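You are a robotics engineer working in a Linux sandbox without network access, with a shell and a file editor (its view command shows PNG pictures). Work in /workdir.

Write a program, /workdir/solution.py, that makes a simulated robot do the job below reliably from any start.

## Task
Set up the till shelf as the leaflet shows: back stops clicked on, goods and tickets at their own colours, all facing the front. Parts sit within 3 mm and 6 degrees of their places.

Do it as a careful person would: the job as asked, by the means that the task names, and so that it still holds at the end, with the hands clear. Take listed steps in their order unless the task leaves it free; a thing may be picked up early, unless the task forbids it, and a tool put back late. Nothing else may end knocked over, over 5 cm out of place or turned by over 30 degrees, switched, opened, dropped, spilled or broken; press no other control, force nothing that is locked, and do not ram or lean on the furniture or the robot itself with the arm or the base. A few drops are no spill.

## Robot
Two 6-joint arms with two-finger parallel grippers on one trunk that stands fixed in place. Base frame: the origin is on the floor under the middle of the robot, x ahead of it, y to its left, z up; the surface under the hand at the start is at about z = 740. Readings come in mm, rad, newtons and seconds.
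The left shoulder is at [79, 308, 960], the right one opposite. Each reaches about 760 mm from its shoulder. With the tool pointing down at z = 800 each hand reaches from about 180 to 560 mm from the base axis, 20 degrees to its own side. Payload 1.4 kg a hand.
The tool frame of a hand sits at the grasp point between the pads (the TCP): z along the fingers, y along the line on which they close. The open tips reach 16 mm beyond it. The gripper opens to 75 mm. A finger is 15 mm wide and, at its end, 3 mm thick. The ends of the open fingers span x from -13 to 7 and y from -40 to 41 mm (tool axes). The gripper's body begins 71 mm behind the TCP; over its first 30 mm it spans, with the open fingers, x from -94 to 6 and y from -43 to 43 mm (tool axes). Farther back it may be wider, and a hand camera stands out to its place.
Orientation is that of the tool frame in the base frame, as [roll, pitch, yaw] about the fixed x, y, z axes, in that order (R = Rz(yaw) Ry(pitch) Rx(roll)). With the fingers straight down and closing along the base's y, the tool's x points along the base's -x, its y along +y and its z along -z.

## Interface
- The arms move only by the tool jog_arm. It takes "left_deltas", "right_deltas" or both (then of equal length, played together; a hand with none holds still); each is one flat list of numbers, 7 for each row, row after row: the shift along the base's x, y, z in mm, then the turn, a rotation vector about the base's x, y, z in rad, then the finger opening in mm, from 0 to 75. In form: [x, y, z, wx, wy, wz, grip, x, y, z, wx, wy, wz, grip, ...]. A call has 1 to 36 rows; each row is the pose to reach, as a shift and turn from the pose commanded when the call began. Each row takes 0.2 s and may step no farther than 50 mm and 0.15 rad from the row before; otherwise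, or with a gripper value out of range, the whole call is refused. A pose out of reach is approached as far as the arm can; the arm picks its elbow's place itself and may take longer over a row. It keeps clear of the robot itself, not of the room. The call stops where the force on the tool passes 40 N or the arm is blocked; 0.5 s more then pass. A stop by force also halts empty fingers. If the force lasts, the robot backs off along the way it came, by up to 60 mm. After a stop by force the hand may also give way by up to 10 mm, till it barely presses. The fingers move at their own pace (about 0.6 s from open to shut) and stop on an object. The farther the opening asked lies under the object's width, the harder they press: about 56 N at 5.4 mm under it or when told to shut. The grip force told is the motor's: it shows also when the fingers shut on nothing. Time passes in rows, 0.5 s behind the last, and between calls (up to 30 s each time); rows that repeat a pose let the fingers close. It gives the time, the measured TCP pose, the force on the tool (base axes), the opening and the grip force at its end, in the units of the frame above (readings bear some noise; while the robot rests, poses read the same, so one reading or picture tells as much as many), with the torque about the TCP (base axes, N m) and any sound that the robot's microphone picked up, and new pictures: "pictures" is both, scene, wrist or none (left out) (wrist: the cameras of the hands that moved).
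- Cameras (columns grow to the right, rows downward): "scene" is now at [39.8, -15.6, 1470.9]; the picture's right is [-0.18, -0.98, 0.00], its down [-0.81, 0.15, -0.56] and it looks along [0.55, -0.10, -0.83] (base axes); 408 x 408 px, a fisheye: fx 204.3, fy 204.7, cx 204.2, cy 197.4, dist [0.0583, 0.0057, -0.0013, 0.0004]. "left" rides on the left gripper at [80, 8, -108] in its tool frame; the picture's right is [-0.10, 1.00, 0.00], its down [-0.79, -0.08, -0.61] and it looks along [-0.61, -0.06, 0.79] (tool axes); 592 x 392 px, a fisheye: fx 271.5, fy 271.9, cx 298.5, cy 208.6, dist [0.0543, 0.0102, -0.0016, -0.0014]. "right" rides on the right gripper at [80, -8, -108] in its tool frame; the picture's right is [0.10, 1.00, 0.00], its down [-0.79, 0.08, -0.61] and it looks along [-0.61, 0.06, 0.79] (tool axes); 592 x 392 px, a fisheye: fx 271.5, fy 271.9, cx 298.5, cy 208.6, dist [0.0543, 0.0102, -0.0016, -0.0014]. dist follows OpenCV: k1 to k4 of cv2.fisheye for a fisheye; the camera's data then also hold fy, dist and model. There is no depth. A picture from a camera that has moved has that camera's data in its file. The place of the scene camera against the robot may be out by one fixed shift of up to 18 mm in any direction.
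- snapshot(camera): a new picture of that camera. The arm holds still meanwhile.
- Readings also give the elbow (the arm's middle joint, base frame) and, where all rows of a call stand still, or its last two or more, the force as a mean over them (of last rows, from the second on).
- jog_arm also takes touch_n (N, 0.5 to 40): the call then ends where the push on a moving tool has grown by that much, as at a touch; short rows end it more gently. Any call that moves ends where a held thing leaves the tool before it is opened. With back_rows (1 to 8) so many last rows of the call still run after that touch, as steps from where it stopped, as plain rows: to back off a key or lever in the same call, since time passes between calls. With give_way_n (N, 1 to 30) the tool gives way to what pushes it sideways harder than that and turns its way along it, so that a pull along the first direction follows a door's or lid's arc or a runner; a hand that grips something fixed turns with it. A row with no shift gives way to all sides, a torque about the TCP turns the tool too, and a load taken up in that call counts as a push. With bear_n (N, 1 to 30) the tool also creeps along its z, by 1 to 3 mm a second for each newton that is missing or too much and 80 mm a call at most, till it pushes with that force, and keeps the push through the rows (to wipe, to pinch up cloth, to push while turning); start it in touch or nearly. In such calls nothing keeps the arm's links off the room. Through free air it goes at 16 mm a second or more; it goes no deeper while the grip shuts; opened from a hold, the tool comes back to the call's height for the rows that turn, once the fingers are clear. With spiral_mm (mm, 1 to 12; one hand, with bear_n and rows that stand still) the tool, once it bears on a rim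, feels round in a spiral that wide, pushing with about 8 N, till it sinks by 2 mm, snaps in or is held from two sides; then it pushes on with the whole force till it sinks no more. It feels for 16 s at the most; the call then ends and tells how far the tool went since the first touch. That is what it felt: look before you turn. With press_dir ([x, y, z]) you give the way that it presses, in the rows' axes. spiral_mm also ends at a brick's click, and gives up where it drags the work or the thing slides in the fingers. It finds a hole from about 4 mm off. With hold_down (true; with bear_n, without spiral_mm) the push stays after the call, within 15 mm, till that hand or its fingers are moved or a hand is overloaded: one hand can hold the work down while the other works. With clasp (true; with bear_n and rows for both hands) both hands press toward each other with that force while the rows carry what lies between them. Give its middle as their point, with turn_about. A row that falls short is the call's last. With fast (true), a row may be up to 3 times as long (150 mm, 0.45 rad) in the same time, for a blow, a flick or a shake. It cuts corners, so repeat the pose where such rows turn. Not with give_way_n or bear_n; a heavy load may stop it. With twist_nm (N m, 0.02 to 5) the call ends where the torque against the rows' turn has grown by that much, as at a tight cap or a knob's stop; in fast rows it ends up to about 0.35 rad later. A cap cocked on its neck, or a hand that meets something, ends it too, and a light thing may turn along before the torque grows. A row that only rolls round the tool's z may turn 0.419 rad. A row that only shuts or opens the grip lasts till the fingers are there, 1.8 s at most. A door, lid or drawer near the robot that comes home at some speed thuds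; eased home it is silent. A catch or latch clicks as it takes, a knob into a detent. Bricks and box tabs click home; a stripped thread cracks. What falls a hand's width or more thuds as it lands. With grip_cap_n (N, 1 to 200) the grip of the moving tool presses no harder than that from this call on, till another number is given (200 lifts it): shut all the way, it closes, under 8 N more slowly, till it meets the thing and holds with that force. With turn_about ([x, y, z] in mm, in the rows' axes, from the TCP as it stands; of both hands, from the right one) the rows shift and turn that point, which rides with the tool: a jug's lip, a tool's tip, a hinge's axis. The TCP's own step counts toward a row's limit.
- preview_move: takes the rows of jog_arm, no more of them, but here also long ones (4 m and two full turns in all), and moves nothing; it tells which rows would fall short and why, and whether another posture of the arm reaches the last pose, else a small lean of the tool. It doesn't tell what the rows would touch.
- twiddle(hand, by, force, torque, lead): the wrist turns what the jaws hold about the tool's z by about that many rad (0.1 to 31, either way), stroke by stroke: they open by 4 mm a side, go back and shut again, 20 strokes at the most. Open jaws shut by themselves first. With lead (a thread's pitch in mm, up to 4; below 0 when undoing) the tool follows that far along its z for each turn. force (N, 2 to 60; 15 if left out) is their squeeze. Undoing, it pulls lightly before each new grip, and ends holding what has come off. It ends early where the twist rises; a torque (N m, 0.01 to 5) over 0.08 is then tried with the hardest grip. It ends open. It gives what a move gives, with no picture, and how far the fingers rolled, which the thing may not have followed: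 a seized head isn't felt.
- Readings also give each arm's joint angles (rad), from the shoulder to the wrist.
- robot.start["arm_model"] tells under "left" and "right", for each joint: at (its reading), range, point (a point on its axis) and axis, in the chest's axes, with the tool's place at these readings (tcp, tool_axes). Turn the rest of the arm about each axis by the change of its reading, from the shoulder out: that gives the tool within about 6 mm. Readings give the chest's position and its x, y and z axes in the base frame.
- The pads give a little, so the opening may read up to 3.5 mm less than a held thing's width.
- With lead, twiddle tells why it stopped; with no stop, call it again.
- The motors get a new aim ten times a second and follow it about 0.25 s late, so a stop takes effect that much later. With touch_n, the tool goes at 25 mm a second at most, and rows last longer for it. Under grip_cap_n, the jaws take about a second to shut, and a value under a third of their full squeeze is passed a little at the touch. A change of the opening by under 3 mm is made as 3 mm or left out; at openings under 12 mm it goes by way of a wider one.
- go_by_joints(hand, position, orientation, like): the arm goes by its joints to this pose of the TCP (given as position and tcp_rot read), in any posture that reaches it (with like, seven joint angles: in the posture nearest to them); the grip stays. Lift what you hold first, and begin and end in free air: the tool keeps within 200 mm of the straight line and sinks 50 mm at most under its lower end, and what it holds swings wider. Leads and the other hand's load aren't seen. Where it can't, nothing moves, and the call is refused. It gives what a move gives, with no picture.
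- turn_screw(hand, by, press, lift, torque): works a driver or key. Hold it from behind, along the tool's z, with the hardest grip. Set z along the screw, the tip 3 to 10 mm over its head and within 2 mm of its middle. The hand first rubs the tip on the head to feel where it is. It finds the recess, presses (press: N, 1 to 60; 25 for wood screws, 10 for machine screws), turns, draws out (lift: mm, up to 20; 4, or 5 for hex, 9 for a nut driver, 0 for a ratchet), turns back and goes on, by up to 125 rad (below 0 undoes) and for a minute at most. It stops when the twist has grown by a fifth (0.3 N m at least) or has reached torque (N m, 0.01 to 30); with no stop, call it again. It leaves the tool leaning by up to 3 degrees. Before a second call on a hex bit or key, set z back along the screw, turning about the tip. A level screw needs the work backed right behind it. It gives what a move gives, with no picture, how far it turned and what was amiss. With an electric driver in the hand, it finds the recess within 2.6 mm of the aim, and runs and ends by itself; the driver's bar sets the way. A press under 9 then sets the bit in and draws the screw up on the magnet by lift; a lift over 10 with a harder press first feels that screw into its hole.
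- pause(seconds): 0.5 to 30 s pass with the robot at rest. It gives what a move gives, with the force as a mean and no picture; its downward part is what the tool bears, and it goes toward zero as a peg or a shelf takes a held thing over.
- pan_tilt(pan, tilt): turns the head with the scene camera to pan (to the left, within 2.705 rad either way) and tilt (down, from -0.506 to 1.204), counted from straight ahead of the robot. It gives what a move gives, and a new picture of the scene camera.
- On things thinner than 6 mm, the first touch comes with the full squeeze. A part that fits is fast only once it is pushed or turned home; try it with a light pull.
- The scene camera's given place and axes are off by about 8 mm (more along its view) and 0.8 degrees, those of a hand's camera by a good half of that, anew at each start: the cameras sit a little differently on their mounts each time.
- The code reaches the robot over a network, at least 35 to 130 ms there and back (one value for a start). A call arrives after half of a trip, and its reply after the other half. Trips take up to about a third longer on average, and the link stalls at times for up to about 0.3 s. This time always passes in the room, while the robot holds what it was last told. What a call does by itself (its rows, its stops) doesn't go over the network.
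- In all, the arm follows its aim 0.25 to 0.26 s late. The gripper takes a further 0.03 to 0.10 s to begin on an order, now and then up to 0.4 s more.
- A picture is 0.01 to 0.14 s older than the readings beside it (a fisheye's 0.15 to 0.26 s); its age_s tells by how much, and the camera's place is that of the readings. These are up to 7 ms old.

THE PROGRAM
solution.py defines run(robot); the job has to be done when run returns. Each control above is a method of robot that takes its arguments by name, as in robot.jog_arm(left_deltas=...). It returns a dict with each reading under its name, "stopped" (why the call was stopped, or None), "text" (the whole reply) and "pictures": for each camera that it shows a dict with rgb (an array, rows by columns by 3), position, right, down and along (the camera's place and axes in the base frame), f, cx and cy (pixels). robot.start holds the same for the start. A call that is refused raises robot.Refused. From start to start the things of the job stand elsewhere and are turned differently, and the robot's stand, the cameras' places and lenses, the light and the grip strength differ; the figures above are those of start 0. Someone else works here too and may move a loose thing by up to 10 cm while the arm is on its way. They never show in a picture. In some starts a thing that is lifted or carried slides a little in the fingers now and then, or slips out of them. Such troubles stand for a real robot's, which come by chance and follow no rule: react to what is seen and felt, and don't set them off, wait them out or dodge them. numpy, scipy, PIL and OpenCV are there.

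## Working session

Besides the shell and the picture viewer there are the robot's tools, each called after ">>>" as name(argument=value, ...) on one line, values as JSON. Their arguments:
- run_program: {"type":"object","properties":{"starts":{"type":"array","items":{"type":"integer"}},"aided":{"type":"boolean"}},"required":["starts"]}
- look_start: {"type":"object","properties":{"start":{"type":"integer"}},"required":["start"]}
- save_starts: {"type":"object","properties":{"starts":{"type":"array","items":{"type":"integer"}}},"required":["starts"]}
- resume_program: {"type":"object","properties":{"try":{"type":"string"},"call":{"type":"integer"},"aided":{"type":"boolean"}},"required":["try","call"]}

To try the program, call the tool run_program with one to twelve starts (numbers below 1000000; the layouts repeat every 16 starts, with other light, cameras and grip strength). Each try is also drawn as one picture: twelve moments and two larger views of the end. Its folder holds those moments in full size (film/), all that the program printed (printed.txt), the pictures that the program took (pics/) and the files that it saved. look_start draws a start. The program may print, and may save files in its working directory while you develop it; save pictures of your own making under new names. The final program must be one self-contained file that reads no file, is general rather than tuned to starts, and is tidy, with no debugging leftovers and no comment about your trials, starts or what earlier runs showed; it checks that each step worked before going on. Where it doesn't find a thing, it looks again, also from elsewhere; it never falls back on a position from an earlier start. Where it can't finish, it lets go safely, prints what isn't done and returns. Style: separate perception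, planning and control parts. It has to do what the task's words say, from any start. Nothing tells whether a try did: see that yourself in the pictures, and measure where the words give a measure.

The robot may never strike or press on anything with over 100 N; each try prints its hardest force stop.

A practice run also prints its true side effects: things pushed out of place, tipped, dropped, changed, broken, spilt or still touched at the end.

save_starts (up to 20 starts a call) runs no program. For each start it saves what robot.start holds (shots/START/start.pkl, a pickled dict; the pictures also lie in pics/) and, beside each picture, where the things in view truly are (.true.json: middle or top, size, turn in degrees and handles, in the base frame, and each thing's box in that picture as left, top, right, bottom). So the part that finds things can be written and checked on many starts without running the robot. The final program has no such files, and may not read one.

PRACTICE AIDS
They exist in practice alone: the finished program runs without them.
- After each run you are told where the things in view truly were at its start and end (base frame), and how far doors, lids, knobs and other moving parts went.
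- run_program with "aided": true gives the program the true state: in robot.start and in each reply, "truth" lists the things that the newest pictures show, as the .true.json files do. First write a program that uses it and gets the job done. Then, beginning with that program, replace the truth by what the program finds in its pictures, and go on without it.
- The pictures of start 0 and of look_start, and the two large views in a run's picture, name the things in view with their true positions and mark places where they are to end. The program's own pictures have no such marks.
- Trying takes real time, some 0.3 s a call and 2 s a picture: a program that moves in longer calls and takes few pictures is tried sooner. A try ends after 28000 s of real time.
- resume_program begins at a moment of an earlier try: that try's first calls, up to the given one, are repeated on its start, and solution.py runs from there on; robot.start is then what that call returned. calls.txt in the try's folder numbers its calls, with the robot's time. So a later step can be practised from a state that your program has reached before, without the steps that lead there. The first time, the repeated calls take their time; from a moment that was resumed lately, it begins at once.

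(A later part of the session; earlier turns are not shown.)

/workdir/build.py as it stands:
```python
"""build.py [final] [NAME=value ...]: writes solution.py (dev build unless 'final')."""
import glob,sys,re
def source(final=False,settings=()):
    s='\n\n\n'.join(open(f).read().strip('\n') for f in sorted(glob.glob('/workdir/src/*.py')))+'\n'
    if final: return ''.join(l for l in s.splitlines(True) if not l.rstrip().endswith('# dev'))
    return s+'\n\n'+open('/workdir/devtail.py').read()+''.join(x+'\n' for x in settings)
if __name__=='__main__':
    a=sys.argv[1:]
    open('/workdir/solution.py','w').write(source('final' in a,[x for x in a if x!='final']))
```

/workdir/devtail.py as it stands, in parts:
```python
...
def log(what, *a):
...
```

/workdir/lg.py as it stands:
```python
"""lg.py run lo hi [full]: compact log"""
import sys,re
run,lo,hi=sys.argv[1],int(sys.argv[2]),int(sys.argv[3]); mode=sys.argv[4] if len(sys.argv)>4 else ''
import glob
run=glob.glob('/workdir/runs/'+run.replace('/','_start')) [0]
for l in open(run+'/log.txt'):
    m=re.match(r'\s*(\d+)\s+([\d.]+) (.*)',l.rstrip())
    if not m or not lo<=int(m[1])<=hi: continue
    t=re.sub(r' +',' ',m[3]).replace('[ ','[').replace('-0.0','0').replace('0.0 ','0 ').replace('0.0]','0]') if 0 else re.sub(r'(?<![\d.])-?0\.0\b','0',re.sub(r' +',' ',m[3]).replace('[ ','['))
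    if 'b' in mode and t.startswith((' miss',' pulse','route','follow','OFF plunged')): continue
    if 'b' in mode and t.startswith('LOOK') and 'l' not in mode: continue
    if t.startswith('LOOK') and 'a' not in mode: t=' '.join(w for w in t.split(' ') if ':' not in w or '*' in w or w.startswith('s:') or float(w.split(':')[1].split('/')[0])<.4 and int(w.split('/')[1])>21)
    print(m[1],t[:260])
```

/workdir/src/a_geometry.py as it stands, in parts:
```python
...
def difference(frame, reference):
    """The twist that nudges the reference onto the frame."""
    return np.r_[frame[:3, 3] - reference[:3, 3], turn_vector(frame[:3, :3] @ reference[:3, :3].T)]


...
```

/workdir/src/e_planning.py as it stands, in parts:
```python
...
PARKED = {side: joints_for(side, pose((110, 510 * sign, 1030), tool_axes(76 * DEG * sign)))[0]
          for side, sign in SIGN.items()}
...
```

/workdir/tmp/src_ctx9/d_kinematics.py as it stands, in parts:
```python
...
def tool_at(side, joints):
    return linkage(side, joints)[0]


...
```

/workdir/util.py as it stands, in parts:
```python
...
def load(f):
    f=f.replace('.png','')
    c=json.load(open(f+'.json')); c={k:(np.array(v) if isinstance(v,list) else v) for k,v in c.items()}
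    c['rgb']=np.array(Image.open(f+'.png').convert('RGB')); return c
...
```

```bash
cd /workdir && python lg.py 032/90 221 241 | cut -c1-240; cat src/d_kinematics.py
```

```text
221 follow l 3 rows, short [0 -6 -10 12 0 0] [0 -1 -1 1 0 0] mm [0.1 -0.2 5.1] open 27.0
221 route left [[472, 115, 1024], [462, 401, 1043], [462, 401, 958]]
222 !! ['heard: thud', 'stopped in row 8 (left hand): the held thing left the tool; the commanded pose is now the measured one']
222 RETRY the left arm was stopped: stopped in row 8 (left hand): the held thing left the tool; the commanded pose is now the measured one
222 SETBACK the left arm was stopped: stopped in row 8 (left hand): the held thing left the tool; the commanded pose is now the measured one
223 grip 58.0 -> 58.1 N 0.2 None
224 follow l 6 rows, short [-2 -3 21 13 1 -3] [0 -1 -1 1 0 0] mm [-5.4 0.7 -5.3] open 58.1
224 route left [[97, 516, 1030]]
225 !! ['left hand out of reach, approached as far as the arm can: row 14 (row 14: joint 4 at its end (1 is at the shoulder); short by 9.0 mm and 0.035 rad)']
225 follow l 16 rows, short [108 -38 79 -24 4 9] [1 -1 1 1 -1 1] mm [-26.7 -5.2 -9.4] open 58.1
226 !! ['left hand out of reach, approached as far as the arm can: row 1 (row 1: joint 4 at its end (1 is at the shoulder); short by 11.0 mm and 0.035 rad)']
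226 SETBACK the left arm is held up
226 PLAN pink bottle [610.0 15.0 740.0] yaw 49 -> rear pink bottle [480.0 394.0] yaw 0 left tilt 65 yaw -24 cost 53.9
226 route left [[505, 30, 907], [565, -6, 900]]
227 follow l 21 rows, short [-22 -75 127 35 39 -159] [1 1 -1 1 -1 1] mm [-22.2 5.2 -1.5] open 58.1
228 SOUGHT pink bottle [-0.1 0 0.1] [0 0 -29.6] support 0.56 -> 0.72
228 LOOK l tool [-1.6 -2.1 -4.0] [0.6 0 -0.2] gb:0.31/37 pb*:0.69/153 col 0.95
228 PLAN pink bottle [609.0 16.0 740.0] yaw 20 -> rear pink bottle [480.0 394.0] yaw 0 left tilt 45 yaw -36 cost 30.8
228 route left [[582, -10, 947], [575, 26, 911]]
229 follow l 13 rows, short [-15 -76 114 -14 29 -92] [1 -1 1 -1 -1 1] mm [-20.3 2.3 2.0] open 58.1
230 LOOK l tool [-0.8 0.8 3.1] [-0.2 -0.1 0.4] pb*:0.96/124 col 0.97
230 PLAN pink bottle [610.0 15.0 740.0] yaw 19 -> rear pink bottle [480.0 394.0] yaw 0 left tilt 45 yaw -36 cost 33.4
231 follow l 7 rows, short [-13 -85 153 -32 34 -91] [1 1 -1 -1 -1 1] mm [-21.1 4.6 -2.2] open 58.1
232 LOOK l tool [0.2 1.0 -0.9] [0 0.2 -0.1] pb*:0.74/193 col 0.97
232  miss [-9.5 5.3 -0.6 -0.3 0.5 2.2]
233  pulse [0 -22 0 108 -11 -112] -> [12 85 -228 182 -40 -41]
233  miss [-10.5 6.9 -5.5 0.1 -0.3 1.9]
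234 !! ['left hand out of reach, approached as far as the arm can: row 1 (row 1: the arm is stretched; short by 5.0 mm and 0.07 rad)']
234  pulse [0 0 -9 118 -11 -93] -> [6 135 -286 191 -17 -6]
234  miss [-10.7 6.6 -5.2 -0.3 -0.7 1.9]
235 !! ['left hand out of reach, approached as far as the arm can: row 1 (row 1: the arm is stretched; short by 9.0 mm and 0.105 rad)']
235  pulse [0 0 -8 113 -14 -97] -> [1 4 -15 26 -8 -19]
235  miss [-9.0 6.0 -5.3 -0.2 -1.0 1.6]
236  pulse [0 0 0 92 -10 -78] -> [0 -23 38 21 -16 -38]
237 grip 0 -> 24.8 N 40.8 None
238 follow l 5 rows, short [-3 3 13 52 5 -48] [0 -1 1 1 0 0] mm [-13.0 3.0 -13.3] open 24.8
238 route left [[571, 40, 1024], [473, 394, 1061], [473, 394, 974]]
239 follow l 20 rows, short [-2 -38 23 22 54 -36] [1 -1 1 -1 -1 1] mm [-12.5 2.9 3.3] open 24.8
240 LOOK l tool [-0.9 -0.3 2.9] [-0.8 -0.2 0.3] grip [0 0 0] [0 0 0] s:0.85/129 gb:0.35/64 pb*:0.10/145 col 0.80
241 !! ['stopped in row 5 (left hand): the held thing left the tool; the commanded pose is now the measured one']
241 RETRY the left arm was stopped: stopped in row 5 (left hand): the held thing left the tool; the commanded pose is now the measured one
241 SETBACK the left arm was stopped: stopped in row 5 (left hand): the held thing left the tool; the commanded pose is now the measured one
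# ======================================================================================
# Planning: the arms' kinematics
# ======================================================================================

SIGN = {'left': 1, 'right': -1}
UPPER_ARM, FOREARM, FOREARM_RISE, WRIST_LINK = 264.0, 245.0, 60.0, 74.0
TOOL_ON_WRIST = np.array([44.0, 0.0, 166.3])
TOOL_AXES = np.array([[0.0, 0.0, 1.0], [0.0, 1.0, 0.0], [-1.0, 0.0, 0.0]])
JOINT_LOW = np.array([-2.0, -1.43, 0.5, -1.43, -1.43, -1.95])
JOINT_HIGH = np.array([2.0, 1.95, 2.95, 1.43, 1.43, 1.95])
LONGEST_SPAN = 505.0


def tool_axes(yaw=0.0, tilt=0.0):
    """Fingers down and closing along y, then tilted forward, then turned about the vertical."""
    return turn((0, 0, yaw)) @ turn((0, np.pi / 2 - tilt, 0)) @ TOOL_AXES


def shoulder(side):
    return np.array([60.0, 300.0 * SIGN[side], 960.0])


def linkage(side, joints):
    """The tool's pose, and a point and the axis of each joint."""
    base = turn((0, 0, joints[0]))
    upper, fore, link = (base @ turn((0, angle - np.pi / 2, 0)) for angle in np.cumsum(joints[1:4]))
    hand = link @ turn((0, 0, joints[4])) @ turn((joints[5], 0, 0)) @ TOOL_AXES
    points = np.cumsum([shoulder(side), 20 * base[:, 0], UPPER_ARM * upper[:, 0],
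                        fore @ (FOREARM, 0, FOREARM_RISE), WRIST_LINK * link[:, 0], np.zeros(3)], 0)
    axes = np.array([base[:, 2], base[:, 1], base[:, 1], base[:, 1], link[:, 2], hand[:, 2]])
    return pose(points[5] + hand @ TOOL_ON_WRIST, hand), points, axes


def tool_at(side, joints):
    return linkage(side, joints)[0]


def jacobian(side, joints, point=None):
    """The twist at a point (the tool's if none) for each rad of each joint."""
    tool, points, axes = linkage(side, joints)
    return np.c_[np.cross(axes, (tool[:3, 3] if point is None else point) - points), axes].T


def joints_for(side, tool, longest=LONGEST_SPAN):
    """The joint angles for a pose of the tool, or the nearest ones, and the reach to spare in mm."""
    wrist = tool[:3, 3] - tool[:3, :3] @ TOOL_ON_WRIST - shoulder(side)
    yaw = np.arctan2(wrist[1], wrist[0])
    x_axis, _, z_axis = tool[:3, :3].T @ turn((0, 0, yaw))
    pitch = np.arctan2(-z_axis[2], z_axis[0])
    out = np.hypot(wrist[0], wrist[1]) - 20 - WRIST_LINK * np.cos(pitch)
    up = wrist[2] + WRIST_LINK * np.sin(pitch)
    forearm, span = np.hypot(FOREARM, FOREARM_RISE), np.clip(np.hypot(out, up), 1.0, longest)
    at_elbow, at_shoulder = np.arccos(np.clip(
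        [(UPPER_ARM ** 2 + forearm ** 2 - span ** 2) / (2 * UPPER_ARM * forearm),
         (UPPER_ARM ** 2 + span ** 2 - forearm ** 2) / (2 * UPPER_ARM * span)], -1, 1))
    lift = np.pi / 2 - np.arctan2(up, out) - at_shoulder
    elbow = np.pi - at_elbow + np.arctan2(FOREARM_RISE, FOREARM)
    under = -np.array([np.sin(pitch), 0, np.cos(pitch)])
    roll = np.arctan2(np.cross(under, x_axis) @ z_axis, under @ x_axis)
    joints = np.array([yaw, lift, elbow, pitch - lift - elbow + np.pi / 2, np.arcsin(np.clip(z_axis[1], -1, 1)), roll])
    return joints, min(longest - np.hypot(out, up), 200 * np.minimum(joints - JOINT_LOW, JOINT_HIGH - joints).min())


class ArmModel:
    """Where an arm truly is. A Kalman filter learns the errors of its six joints and of its base from pictures."""

    def __init__(self, side, mount):
        self.side, self.mount = side, mount
        self.errors = np.zeros(9)
        self.doubt = np.diag([0.015, 0.015, 0.015, 0.025, 0.025, 0.025, 15.0, 15.0, 6.0]) ** 2
        self.calibrated = False

    def tool(self, joints):
        return shifted(tool_at(self.side, joints + self.errors[:6]), self.errors[6:])

    def reach(self, tool):
        """The joint readings that bring the tool to a pose, or near to it, and the reach to spare."""
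        joints, spare = joints_for(self.side, shifted(tool, -self.errors[6:]))
        return np.clip(joints, JOINT_LOW, JOINT_HIGH) - self.errors[:6], spare

    def exactly(self, tool):
        """The same for a pose that may lie a little beyond the planned reach."""
        joints = joints_for(self.side, shifted(tool, -self.errors[6:]), LONGEST_SPAN + 6)[0] - self.errors[:6]
        return np.clip(joints, JOINT_LOW - 0.075, JOINT_HIGH + 0.075)

    def rates(self, joints, point):
        return jacobian(self.side, joints + self.errors[:6], point - self.errors[6:])

    def camera(self, joints):
        """The hand camera's pose, its doubt, and its rates by the errors."""
        camera = self.tool(joints) @ self.mount
        rates = np.c_[self.rates(joints, camera[:3, 3]), np.eye(6, 3)]
        return camera, rates @ self.doubt @ rates.T + np.diag([0.1] * 3 + [3e-4] * 3) ** 2, rates

    def wander(self, change):
        """The errors drift as the posture changes."""
        self.doubt[np.diag_indices(6)] += 0.009 ** 2 * (np.abs(change) + 0.3 * np.abs(change).max()) + 0.001 ** 2

    def learn(self, joints, view):
        _, doubt, rates = self.camera(joints)
        gain = self.doubt @ rates.T @ np.linalg.inv(doubt)
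        for _ in range(3):
            self.errors += gain @ difference(view.camera, self.tool(joints) @ self.mount)
        self.doubt -= gain @ (doubt - view.doubt_left) @ gain.T
```

```bash
cd /workdir && cat src/e_planning.py
```

```text
# ======================================================================================
# Planning: grasps and routes
# ======================================================================================

STAND = Model([Solid(block((-150, 178), (-480, 480), (DESK_Z, 905)), DARK)])
HAND_BALLS = np.vstack([np.c_[grid([-78, -44, -10], [-31, 0, 31], [-87]), np.full(9, 19)],
                        [(-44, 0, -125, 38), (-44, 0, -166, 44), (15, 0, -120, 16), (45, 0, -120, 18),
                         (80, 0, -108, 26), (92, 0, -124, 26)]])
STANDOFF, LIFT, TRAVEL_MARGIN = 62.0, 30.0, 18.0
PARKED = {side: joints_for(side, pose((110, 510 * sign, 1030), tool_axes(76 * DEG * sign)))[0]
          for side, sign in SIGN.items()}


@functools.lru_cache(maxsize=None)
def hand_balls(opening):
    """The hand as balls (x, y, z, radius) in the tool's frame."""
    return np.vstack([skin(Model([Solid(shape, DARK) for shape in finger_shapes(opening)])), HAND_BALLS])


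def loaded_balls(kind, grip):
    return np.vstack([hand_balls(kind.width), np.c_[apply(grip, kind.skin[:, :3]), kind.skin[:, 3]]])


class Room:
    """The desk, the robot's stand and the things on the desk, as obstacles."""

    def __init__(self, things, arm):
        self.obstacles = [(thing.model, inverse(thing.place)) for thing in things]
        self.obstacles.append((STAND, pose(-arm.errors[6:])))

    def clearance(self, tools, balls):
        """For each pose of the tool, the least gap around the balls, up to 30 mm."""
        tools = np.array(tools)
        centres = balls[:, :3] @ tools[:, :3, :3].transpose(0, 2, 1) + tools[:, None, :3, 3]
        radii = np.broadcast_to(balls[:, 3], centres.shape[:2])
        gaps = np.minimum(centres[..., 2] - DESK_Z - radii, 30)
        corners = block(*np.c_[centres.min((0, 1)) - 75, centres.max((0, 1)) + 75])
        for model, to_model in self.obstacles:
            low, high, around = model.low.min(0), model.high.max(0), apply(to_model, corners)
            if np.all(around.min(0) < high) and np.all(around.max(0) > low):
                local = apply(to_model, centres)
                boxed = np.linalg.norm(np.maximum(np.maximum(low - local, local - high), 0), axis=2) - radii
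                near = boxed <= np.maximum(gaps.min(1, keepdims=True), 0)
                if near.any():
                    gaps[near] = np.minimum(gaps[near], model.distance(local[near]) - radii[near])
        return gaps.min(1)


def tightness(gap):
    return np.inf if gap < -0.8 else max(10 - gap, 0) ** 2 / 4 + 10 * max(0.5 - gap, 0)


def way_out(arm, room, tool, opening):
    """The cost and the end of the best straight way on which the open hand leaves a pose, or comes to it."""
    best = np.inf, None
    for preference, share in enumerate((0.65, 1.0, 0.2)):
        back = unit((1 - share) * UP - share * tool[:3, 2])
        tools = [shifted(tool, back * length) for length in np.linspace(0, STANDOFF, 6)]
        if arm.reach(tools[-1])[1] >= 0:
            gaps = room.clearance(tools, hand_balls(opening))
            cost = tightness(gaps.min()) + tightness(gaps[2:].min()) + preference
            if cost < best[0]:
                best = cost, tools[-1]
            if cost < preference + 1:
                break
    return best


class Transfer:
    """One way to bring a part to a goal: the arm, the tool's pose on the part, and where it comes from."""

    def __init__(self, arm, part, goal, grasp, standoff, cost):
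        self.arm, self.part, self.origin, self.goal = arm, part, part.place, goal
        self.grasp, self.standoff, self.cost = grasp, standoff, cost


def grasp_at(kind, yaw, tilt):
    return pose(kind.hold, tool_axes(yaw, tilt)) @ pose(-kind.pad)


def front_grasps(goal):
    """The grasps, each with a cost, in which the hand camera sees a part's front and the shelf under it."""
    return [(abs(tilt - 22 * DEG) / (5 * DEG) + (max(tilt - 38 * DEG, 0) / (5 * DEG)) ** 2 + abs(yaw) / (10 * DEG),
             grasp_at(goal.kind, yaw, tilt)) for yaw, tilt in itertools.product(goal.kind.yaws, goal.kind.tilts)
            if not (goal.clicks and tilt > 46 * DEG)]


def free_grasps(arm, things, part):
    """The grasps from any side that this arm has on a part, each with a cost."""
    room, kind, grasps = Room(things, arm), part.kind, []
    for yaw, tilt in grid(np.arange(0, 360, 15 if kind.capped else 180), np.arange(-140, 141, 5)) * DEG:
        grasp = grasp_at(kind, yaw, tilt)
        tool = part.place @ grasp
        if tool[2, 2] < -0.1 and abs(tool[2, 1]) < 0.4:
            joints, spare = arm.reach(tool)
            if spare >= 0 and way_out(arm, room, tool, kind.opening)[0] < 60:
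                grasps.append((2 * np.abs(joints[4:]).sum() + 10 * abs(tool[2, 1]) + 2 * tilt ** 2, grasp))
    return sorted(grasps, key=lambda grasp: grasp[0])[:40]


def plan_direct(arm, things, part, goal, grasps):
    """The best transfer by this arm with one of these grasps, or None."""
    kind, best, options = part.kind, None, []
    others = [thing for thing in things if thing is not part]
    before, after = Room(things, arm), Room(others + [Thing(kind.name, kind.model, goal.place)], arm)
    ends = [goal.place, goal.at(goal.hover), part.place, shifted(part.place, LIFT * UP)]
    for cost, grasp in grasps:
        spares = list(itertools.takewhile(lambda spare: spare >= 0, (arm.reach(end @ grasp)[1] for end in ends)))
        if len(spares) == len(ends):
            options.append((cost + max(25 - min(spares), 0) ** 2 / 100, grasp))
    for cost, grasp in sorted(options, key=lambda option: option[0]):
        if best and cost >= best.cost:
            break
        taking, standoff = way_out(arm, before, part.place @ grasp, kind.opening)
        if taking < np.inf:
            cost += taking + way_out(arm, after, goal.place @ grasp, kind.release)[0]
            if cost < (best.cost if best else np.inf):
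                best = Transfer(arm, part, goal, grasp, standoff, cost)
    return best


def resting_spots(things, part, farthest=500):
    """Free spots on the near part of the desk, which lies to both sides of the shelf, the nearest to the part first."""
    spots = grid(np.arange(350, farthest, 40.0), np.arange(-480, 721, 40.0), [DESK_Z + 10])
    shelf = next(thing for thing in things if thing.model is SHELF)
    spots = spots[np.abs(spots[:, 1] - shelf.place[1, 3]) < DESK_HALF_WIDTH - part.model.radius]
    for thing in things:
        if thing is not part:
            spots = spots[thing.model.distance(apply(inverse(thing.place), spots)) > part.model.radius + 20]
    return spots[np.argsort(np.linalg.norm(spots - part.place[:3, 3], axis=1)), :2]


def cheapest(transfers):
    return min(filter(None, transfers), key=lambda transfer: transfer.cost, default=None)


def free_transfers(arms, things, part, choices):
    """Transfers with any grasp to places on the desk: for each choice of places in turn, the best three."""
    grasps = {arm: free_grasps(arm, things, part) for arm in arms}
    for places in choices:
        transfers = list(filter(None, (plan_direct(arm, things, part, resting_goal(part.kind, place), grasps[arm])
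                                       for arm in arms if grasps[arm] for place in places)))
        for transfer in transfers:
            transfer.cost += norm((transfer.goal.place - part.place)[:2, 3]) / 25
        yield from sorted((transfer for transfer in transfers if transfer.cost < 80), key=lambda one: one.cost)[:3]


def plan_standing(arms, things, part):
    """A transfer on the desk that stands a part up or turns it toward the front, or None."""
    spots = resting_spots(things, part, 600)[:100:3]
    worst = np.inf if lies(part.place) else abs(yaw_of(part.place)) - 20 * DEG
    choices = [[place for spot in spots for place in standing(spot, {-yaw, yaw})]
               for yaw in np.arange(0, 181, 22.5) * DEG if yaw < worst]
    return next(free_transfers(arms, things, part, choices), None)


def plan_laying(arms, things, part):
    """A transfer that lays a fallen part down where it can be stood up, or None."""
    spots, others = resting_spots(things, part, 480)[:60:3], [thing for thing in things if thing is not part]
    flat = Rotation.align_vectors([(-1, 0, 0), UP], [UP, part.place[2, :3]], (np.inf, 1))[0].as_matrix()
    choices = [[lying(part.model, turn(side * heading * UP) @ flat, spot) for spot in spots for side in (-1, 1)]
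               for heading in np.array([70, 100, 40, 130, 160]) * DEG]
    for transfer in free_transfers(arms, things, part, choices):
        laid = Part(part.kind, transfer.goal.place, None)
        if plan_standing(arms, others + [laid], laid):
            return transfer
    return None


def plan_transfer(arms, things, part, goal, favourite=None):
    """A transfer to the goal, or to a spot on the desk that is a step toward it, or None."""
    def best_of(things, part, goal):
        transfers = list(filter(None, (plan_direct(arm, things, part, goal, front_grasps(goal)) for arm in arms)))
        for transfer in transfers:
            transfer.cost += 6 * (favourite is not None and transfer.arm is not favourite)
        return cheapest(transfers)

    if part.kind.stands and lies(part.place):
        return plan_standing(arms, things, part) or plan_laying(arms, things, part)
    if part.kind.stands and abs(yaw_of(part.place)) > 95 * DEG:
        return plan_standing(arms, things, part)
    direct = best_of(things, part, goal)
    if direct:
        return direct
    relays, others = [], [thing for thing in things if thing is not part]
    spots = resting_spots(things, part)
    for spot in spots[np.argsort(np.linalg.norm(spots - (part.place[:2, 3] + goal.place[:2, 3]) / 2, axis=1))]:
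        rest = resting_goal(part.kind, upright(*spot, DESK_Z, yaw_of(goal.place)))
        rested = Part(part.kind, rest.place, None)
        second = best_of(others + [rested], rested, goal)
        first = second and best_of(things, part, rest)
        if first:
            first.cost += second.cost + 40
            relays.append(first)
            if len(relays) == 6:
                break
    if not relays and part.kind.stands and abs(yaw_of(part.place)) > 50 * DEG:
        return plan_standing(arms, things, part)
    return cheapest(relays)


def choose_part(arms, things, parts, goals, limit=np.inf):
    """The least cost, if under the limit, of filling these goals in turn, and the part for the first of them."""
    if not goals:
        return 0.0, None
    goal, options, chosen = goals[0], [], None
    for part in parts:
        if part.kind is goal.kind:
            transfer = plan_transfer(arms, things, part, goal)
            options.append((transfer.cost if transfer else 500 + 100 * len(goals), part))
    for cost, part in sorted(options, key=lambda option: option[0]) or [(0.0, None)]:
        if cost < limit:
            after = [thing for thing in things if thing is not part] + [Thing(goal.name, goal.kind.model, goal.place)]
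            cost += choose_part(arms, after, [other for other in parts if other is not part], goals[1:], limit - cost)[0]
            if cost < limit:
                limit, chosen = cost, part
    return (limit, chosen) if chosen or not options else (np.inf, None)


def can_place(arm, room, goal, grip):
    """Whether the arm reaches a goal with a part as it holds it, with room for the hand."""
    tool = goal.place @ inverse(grip)
    return arm.reach(tool)[1] > -7 and room.clearance([tool], hand_balls(goal.kind.width))[0] > -2.5


def plan_rests(arm, things, part, grip):
    """Places where a held part can be set aside, the best first."""
    room = Room([thing for thing in things if thing is not part], arm)
    rests = [resting_goal(part.kind, place) for spot in resting_spots(things, part, 640)
             for place in standing(spot, np.array([0, -25, 25]) * DEG)]
    if not part.kind.stands and can_place(arm, room, rack_goal(part.kind, part.home), grip):
        yield rack_goal(part.kind, part.home)
    for rest in rests:
        tools = [rest.at(offset) @ inverse(grip) for offset in ((0, 0, 0), rest.hover)]
        if min(arm.reach(tool)[1] for tool in tools) > 8 and room.clearance(tools, HAND_BALLS).min() > 20:
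            yield rest


def sampled(arm, vias, spacing=11.0):
    """Poses of the tool along straight lines in joint space, and the way gone up to each."""
    tools = [arm.tool(vias[0])]
    for start, end in zip(vias, vias[1:]):
        count = int(max(distance_between(arm.tool(end), tools[-1]), 250 * np.abs(end - start).max()) / spacing) + 1
        tools += [arm.tool(joints) for joints in np.linspace(start, end, count + 1)[1:]]
    return tools, np.r_[0, np.cumsum(np.linalg.norm(np.diff(np.array(tools)[:, :3, 3], axis=0), axis=1))]


def plan_route(arm, room, start, end, balls):
    """The vias in joint space of a short route that keeps clear of all things, or None."""
    first, last = arm.tool(start), arm.tool(end)
    first_gap, last_gap = room.clearance([first, last], balls)

    def shortfall(vias):
        tools, gone = sampled(arm, [start] + vias + [end])
        needed = np.minimum(np.minimum(first_gap + 0.25 * np.maximum(gone - 25, 0),
                                       last_gap + 0.25 * np.maximum(gone[-1] - gone - 25, 0)) - 1, TRAVEL_MARGIN)
        gaps = room.clearance(tools, balls)
        return (needed - gaps + 3 * np.maximum(np.minimum(needed, 2) - gaps, 0)).max()

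    def raised(tool, rise, back=0.0):
        inward = unit((shoulder(arm.side) - tool[:3, 3]) * [1, 1, 0])
        return [arm.reach(shifted(tool, rise * UP + back * inward))[0]] if rise or back else []

    def length(vias):
        return np.linalg.norm(np.diff([arm.tool(joints)[:3, 3] for joints in [start] + vias + [end]], axis=0),
                              axis=1).sum() + 25 * len(vias)

    lowest = min((tool[2, :3] @ balls[:, :3].T + tool[2, 3] - balls[:, 3]).min() for tool in (first, last))
    routes = [[]]
    for height in min(first[2, 3], last[2, 3]) - lowest + DESK_Z + np.array([70, 110, 150, 185, 230]):
        rises = [max(height - tool[2, 3], 0) for tool in (first, last)]
        for out, into in itertools.product((0, 1, 2), repeat=2):
            routes.append(raised(first, rises[0] * (out > 0), 70 * (out == 2))
                          + raised(last, rises[1] * (into > 0), 70 * (into == 2)))
    best, best_shortfall = None, np.inf
    for vias in sorted({np.array(vias).tobytes(): vias for vias in routes}.values(), key=length):
        lacking = shortfall(vias)
        if lacking < best_shortfall:
            best, best_shortfall = vias, lacking
        if lacking < 0.5:
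            return vias + [end]
    chance = np.random.default_rng(0)
    for _ in range(150):
        vias = [np.clip(via + chance.normal(0, chance.choice([0, 0.05, 0.15]), 6), JOINT_LOW + [0, 0, 0.15, 0, 0, 0],
                        JOINT_HIGH) for via in (best if len(best) > 1 else np.linspace(start, end, 5)[1:-1])]
        lacking = shortfall(vias)
        if lacking < best_shortfall:
            best, best_shortfall = vias, lacking
        if best_shortfall < 1.5:
            break
    return best + [end] if best_shortfall < 7 else None


def vantage(arm, point, height=225.0, swing=0.0):
    """Joint readings from which the hand camera looks down on a point."""
    away = point - shoulder(arm.side)
    yaw = np.arctan2(away[1], away[0]) + swing
    position = np.r_[point[:2] - 120 * np.array([np.cos(yaw), np.sin(yaw)]), DESK_Z + height]
    return arm.reach(pose(position, tool_axes(yaw, 15 * DEG)))[0]
```

```bash
cd /workdir && cat devtail.py | head -120; python - <<'E'
import sys; sys.path.insert(0,'/workdir')
from dev import *
print(PARKED)
import pickle
st=pickle.load(open('shots/0/start.pkl','rb'))
print([ (j['range']) for j in st['arm_model']['left']['joints']] if 'joints' in st['arm_model']['left'] else st['arm_model']['left'])
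E
```

```text
import os, pickle, time, traceback
ONLY = None; LIMIT = 1400
_T0 = time.time(); _LOG = []; _NOW = [0.0]; _N = [0]
np.set_printoptions(precision=1, suppress=True, linewidth=200, floatmode='fixed')
def skipped(goal):
    return ONLY is not None and not any(w in goal.name for w in ONLY)
def _w(*a):
    with open('log.txt', 'a') as f: print('%4d %6.1f' % (_N[0], _NOW[0]), *a, file=f)
def _tw(t): return '%s %s' % (np.array(t[:3]), np.array(t[3:]) / DEG)
def _overlay(view, name):
    sc = 2; pic = view.picture; im = cv2.resize(pic.rgb, None, fx=sc, fy=sc, interpolation=cv2.INTER_CUBIC)
    for t in view.traced():
        o = view.outline(t, 4); px, _ = o.seen(pic, inverse(view.camera) @ t.place)
        for q, cr in zip(px, o.before == o.behind):
            cv2.circle(im, tuple(np.rint(((q + .5) * sc - .5) * 16).astype(int)), 10, (0, 255, 255) if cr else (255, 0, 0) if view.lacks(t) else (255, 255, 0), -1, cv2.LINE_AA, 4)
    cv2.imwrite(name, im[::-1, ::-1, ::-1])
_TRUE = {}; _JOB = []
_NAMES = {'green bottle': 'hand gel bottle', 'pink bottle': 'bubble mix bottle', 'blue box': 'cotton bud box', 'back stop': 'back stop', 'divider': 'shelf divider', **{c + ' ticket': c + ' price ticket' for c in ('pink', 'blue', 'green')}}
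def _truth(part):
    if 'shelf' not in _TRUE or not _JOB: return ''
    s = _TRUE['shelf']; S = upright(s['centre'][0], s['centre'][1], 740, (s['yaw'] + 90) * DEG) @ pose((6.0, 0, 0))
    mine = inverse(_JOB[0].bench.shelf.place) @ part.place; c = apply(mine, part.model.centre)
    same = [(apply(inverse(S), t['centre']), t) for t in _TRUE['all'] if t['name'] == _NAMES[part.name]]
    if not same: return 'T none'
    p, t = min(same, key=lambda e: norm(e[0] - c))
    if lies(mine) or t['tilt'] > 15: return 'T err %s tilt %.0f/%.0f' % (c - p, lean_of(mine) / DEG, t['tilt'])
    return 'T err %s yaw %.0f/%.0f tilt %.0f/%.0f' % (c - p, yaw_of(mine) / DEG, t['yaw'] - s['yaw'], lean_of(mine) / DEG, t['tilt'])
def log(what, *a):
    if what == 'send':
        arm, aims, r = a; _LOG.append(('send', _N[0], arm.side, np.array(aims), arm.joints, r['stopped'], r[arm.side + '_contact_force'], arm.weight))
    elif what == 'follow':
        arm, joints, heading = a; _LOG.append(('follow', _N[0], arm.side, joints, heading, arm.joints, arm.weight, arm.sliding_trim.copy()))
        _w('follow', arm.side[0], len(joints) - 1, 'rows, short', np.rint((joints[-1] - arm.joints) * 1000).astype(int), heading, 'mm', arm.model.tool(joints[-1])[:3, 3] - arm.tool()[:3, 3], 'open %.1f' % arm.opening)
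    elif what == 'pulse':
        arm, want, got, lead = a; _LOG.append(('pulse', _N[0], arm.side, want, got, lead, arm.joints, arm.weight))
        _w('   pulse', np.rint(want * 1000).astype(int), '->', np.rint(got * 1000).astype(int))
    elif what == 'settle': _w('  miss', a[1])
    elif what == 'grip': _w('grip', a[0].asked_opening, '->', a[0].opening, 'N', a[1][a[0].side + '_gripper_force'], a[1]['stopped'])
    elif what == 'look':
        arm, view, cam, focus = a; tool0 = cam @ inverse(arm.model.mount); tool1 = view.camera @ inverse(arm.model.mount)
        s = ' '.join('%s:%.2f/%d' % (''.join(w[0] for w in t.name.split()) + ('*' if t is focus or t is arm.load else ''), view.support[t], view.count[t]) for t in view.count if view.count[t] > 10)
        _w('LOOK', arm.side[0], 'tool', _tw(difference(tool1, tool0)), ('grip ' + _tw(difference(arm.load.place, tool1 @ arm.grip))) if arm.load else '', s, 'col %.2f ' % view.colour_fit(arm.load or focus) + _truth(arm.load or focus) if (arm.load or focus) in view.things else '')
        _LOG.append(('truth', _N[0], _TRUE.get('all')))
        _LOG.append(('look', _N[0], arm.side, arm.joints, arm.opening, arm.model.mount, cam, view.doubt, view.camera, view.doubt_left, arm.grip if arm.load else None, [(t.name, t.place, t.spread, t in view.riders) for t in view.things], arm.weight))
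    elif what == 'route': _w('route', a[0].side, None if a[1] is None else [np.rint(a[0].model.tool(v)[:3, 3]).astype(int).tolist() for v in a[1]])
    elif what == 'plan':
        t = a[0]; z = t.grasp[:3, 2]; _st = lambda p: 'top %s' % p[:3, 2].round(1).tolist() if lies(p) else 'yaw %.0f' % (yaw_of(p) / DEG); _w('PLAN', t.part.name, np.rint(t.part.place[:3, 3]), _st(t.part.place), '->', t.goal.name, np.rint(t.goal.place[:2, 3]), _st(t.goal.place), t.arm.side, 'tilt %.0f yaw %.0f cost %.1f' % (np.arccos(-z[2]) / DEG, np.arctan2(z[1], z[0]) / DEG, t.cost))
    elif what == 'survey':
        _JOB[:] = a[:1]
        if a[0].bench: _w('survey', a[0].bench.shelf.place[:2, 3], '%.1f' % (yaw_of(a[0].bench.shelf.place) / DEG), [(p.name, *np.rint(p.place[:2, 3]).astype(int).tolist()) for p in a[0].bench.parts])
    elif what == 'offset': _w('OFF', a[0], a[1].name, _tw(a[1].offset_of(a[2])), _truth(a[2]) if a[0] not in ('plunged',) else '')
    elif what == 'located':
        p, spot, v = a
        if v.shows(p): _w('  locate', p.name, np.rint(spot), '->', p.middle(), 'top', p.place[:3, 2].round(2).tolist(), 'back', p.place[:3, 0].round(2).tolist(), 'support %.2f/%d col %.2f' % (v.support.get(p, -1), v.count.get(p, 0), v.colour_fit(p)))
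    elif what == 'sought':
        if a[4]: _w('SOUGHT', a[0].name, _tw(difference(a[0].place, a[1])), 'support %.2f -> %.2f' % (a[2].support.get(a[0], -1), a[3].support[a[0]]))
    else: _w(what, *a)
class _Counted:
    def __init__(self, robot): self._r = robot; self.start = robot.start; self.Refused = robot.Refused
    def __getattr__(self, name):
        f = getattr(self._r, name)
        def call(**kw):
            if _NOW[0] > LIMIT or time.time() - _T0 > 7000: raise RuntimeError('dev limit')
            _N[0] += 1; r = f(**kw)
            if 'time_s' in r: _NOW[0] = r['time_s']
            if r.get('truth'):
                _TRUE['all'] = r['truth']
                for t in r['truth']:
                    if t['name'] == 'till shelf': _TRUE['shelf'] = t
            odd = [l for l in r.get('text', '').split('\n') if l and not l.startswith(('left_', 'right_', 'time', 'chest', 'head', 'left joints allow', 'right joints allow', 'stops so far', 'mean force'))]
            odd = [l[:300] for l in odd if 'truth' not in l]
            if odd and name != 'snapshot' and name != 'pan_tilt': _w('!!', odd)
            return r
        return call
_run = run
def run(robot):
    try: _run(_Counted(robot))
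    except Exception: _w(traceback.format_exc()); print(traceback.format_exc()[-200:])
    pickle.dump(_LOG, open('log.pkl', 'wb')); print('wall %.0f s, sim %.0f s, calls %d' % (time.time() - _T0, _NOW[0], _N[0]))
{'left': array([ 1.3, -0.0,  1.7,  1.5, -0.0,  0.0]), 'right': array([-1.3, -0.0,  1.7,  1.5,  0.0, -0.0])}
{'at': [-0.38903, 0.12078, 0.0, 1.78128, 1.2603, 1.58808, -0.37751], 'range': [[-2.58309, 3.01942], [-1.53589, 2.05949], [0.0, 0.0], [0.03491, 3.05433], [-1.53589, 1.53589], [0.03491, 3.10669], [-2.05949, 2.05949]], 'point': [[60.0, 300.0, -40.9], [78.5, 307.6, 0.0], [78.5, 307.6, 0.0], [108.0, 319.6, 262.1], [340.4, 414.9, 239.1], [375.5, 429.3, 164.3], [338.0, 414.6, 129.9]], 'axis': [[0.0, 0.0, -1.0], [-0.3793, 0.9253, 0.0], [0.0, 0.0, 0.0], [-0.3793, 0.9253, 0.0], [-0.3793, 0.9253, 0.0], [0.9251, 0.3793, -0.0207], [0.0256, -0.0081, 0.9996]], 'slides': [False, False, False, False, False, False, False], 'tcp': [290.7, 415.2, 0.0], 'tool_axes': [[-0.9996, -0.0116, 0.0255], [-0.0114, 0.9999, 0.0084], [-0.0256, 0.0081, -0.9996]]}
```

```bash
cd /workdir && grep -h "out of reach" runs/0[23]*/log.txt | sed 's/.*approached as far as the arm can: //' | sed 's/[0-9.]\+ mm/N mm/; s/[0-9.]\+ rad/N rad/; s/row [0-9]*/row R/g' | sort | uniq -c | sort -rn | head; grep -c "out of reach" runs/0[23]*/log.txt | grep -v ":0"; ls runs/032_start90
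```

```text
      7 row R (row R: joint 4 at its end (1 is at the shoulder); short by N mm and N rad)']
      2 row R (row R: the arm would meet the robot's body; short by N mm and N rad)"]
      2 row R (row R: the arm is stretched; short by N mm and N rad)']
      1 row R (row R: the arm would meet the robot's body; short by N mm and N rad)", 'stopped in row R (left hand): the held thing left the tool; the commanded pose is now the measured one']
runs/022_start37/log.txt:5
runs/022_start38/log.txt:3
runs/032_start90/log.txt:4
calls.txt
film
film.png
log.pkl
log.txt
pics
printed.txt
solution.py
```

```bash
cd /workdir && python - <<'E'
import sys; sys.path.insert(0,'/workdir')
from dev import *
np.set_printoptions(precision=3,suppress=True,linewidth=200,floatmode='maxprec')
print(PARKED['left'])
L=pickle.load(open('runs/032_start90/log.pkl','rb'))
S={e[1]:e for e in L if e[0]=='send'}
for c in (224,225,226):
    print(c); print(S[c][3][-7:]); print('got',S[c][4])
a=S[225][3]
for k in (12,13,14): print(k+1,difference(tool_at('left',a[-1]),tool_at('left',a[k])))
print('final vs measured',difference(tool_at('left',a[-1]),tool_at('left',S[225][4])))
for c in (227,229,231,239,243,244,248,250):
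    if c in S: print(c, difference(tool_at('left',S[c][3][-1]),tool_at('left',S[c][4])))
E
grep -n "out of reach" runs/022_start3[78]/log.txt | cut -c1-250
```

```text
[ 1.335 -0.031  1.656  1.516 -0.     0.009]
224
[[-0.326  0.724  0.599  1.44   0.024 -0.181]
 [-0.327  0.748  0.528  1.488  0.024 -0.181]
 [-0.327  0.681  0.502  1.523  0.024 -0.182]
 [-0.328  0.65   0.502  1.524  0.024 -0.183]
 [-0.328  0.634  0.502  1.524  0.024 -0.183]
 [-0.328  0.634  0.502  1.524  0.024 -0.183]
 [-0.328  0.662  0.52   1.504  0.024 -0.183]]
got [-0.328  0.668  0.502  1.492  0.02  -0.184]
225
[[ 1.038  0.074  1.46   1.528 -0.018 -0.008]
 [ 1.163  0.022  1.546  1.53  -0.019  0.006]
 [ 1.257 -0.017  1.612  1.532 -0.021  0.017]
 [ 1.317 -0.041  1.653  1.533 -0.021  0.024]
 [ 1.343 -0.052  1.671  1.533 -0.022  0.027]
 [ 1.343 -0.052  1.671  1.533 -0.022  0.027]
 [ 1.337 -0.034  1.653  1.515  0.004  0.013]]
got [ 1.227  0.007  1.577  1.54  -0.004 -0.   ]
226
[[1.229 0.004 1.574 1.538 0.    0.004]]
got [ 1.168  0.007  1.571  1.54  -0.011  0.004]
13 [-47.744  -5.553 -11.224  -0.025   0.033   0.168]
14 [-22.01    0.94   -5.812   0.      0.025   0.084]
15 [-6.61   6.646 -2.217  0.017  0.022  0.031]
final vs measured [-28.506  -3.5    -8.224  -0.007   0.01    0.097]
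227 [-20.592   6.178   1.943  -0.054  -0.016   0.073]
229 [-18.3     3.268   5.474  -0.034   0.024   0.07 ]
231 [-18.569   5.363   1.389  -0.025   0.034   0.075]
239 [-9.329  4.585  9.635  0.032  0.014  0.048]
243 [ 1.107  1.691  0.926  0.001 -0.004  0.003]
244 [-2.393  3.193  1.283  0.008  0.004  0.005]
248 [ 3.129  2.963  2.171  0.011 -0.013  0.001]
250 [ 1.96   1.462  1.895  0.003 -0.008  0.   ]
runs/022_start37/log.txt:7176:3746 4114.9 !! ['left hand out of reach, approached as far as the arm can: row 3 (row 3: joint 4 at its end (1 is at the shoulder); short by 5.0 mm and 0.035 rad)']
runs/022_start37/log.txt:7237:3779 4165.6 !! ["left hand out of reach, approached as far as the arm can: row 7 (row 7: the arm would meet the robot's body; short by 9.0 mm and 0.017 rad)"]
runs/022_start37/log.txt:7241:3781 4170.6 !! ["left hand out of reach, approached as far as the arm can: row 15 (row 15: the arm would meet the robot's body; short by 9.0 mm and 0.017 rad)", 'stopped in row 16 (left hand): the held thing left the too
runs/022_start37/log.txt:11170:5962 6920.2 !! ['left hand out of reach, approached as far as the arm can: row 15 (row 15: joint 4 at its end (1 is at the shoulder); short by 4.0 mm and 0.017 rad)']
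runs/022_start37/log.txt:11193:5983 6949.2 !! ['left hand out of reach, approached as far as the arm can: row 15 (row 15: joint 4 at its end (1 is at the shoulder); short by 3.0 mm and 0.017 rad)']
runs/022_start38/log.txt:949: 505  619.7 !! ['left hand out of reach, approached as far as the arm can: row 6 (row 6: joint 4 at its end (1 is at the shoulder); short by 4.0 mm and 0.017 rad)']
runs/022_start38/log.txt:964: 513  628.9 !! ['left hand out of reach, approached as far as the arm can: row 4 (row 4: joint 4 at its end (1 is at the shoulder); short by 5.0 mm and 0.035 rad)']
runs/022_start38/log.txt:3565:1958 2856.2 !! ["left hand out of reach, approached as far as the arm can: row 5 (row 5: the arm would meet the robot's body; short by 20.0 mm and 0.105 rad)"]
```

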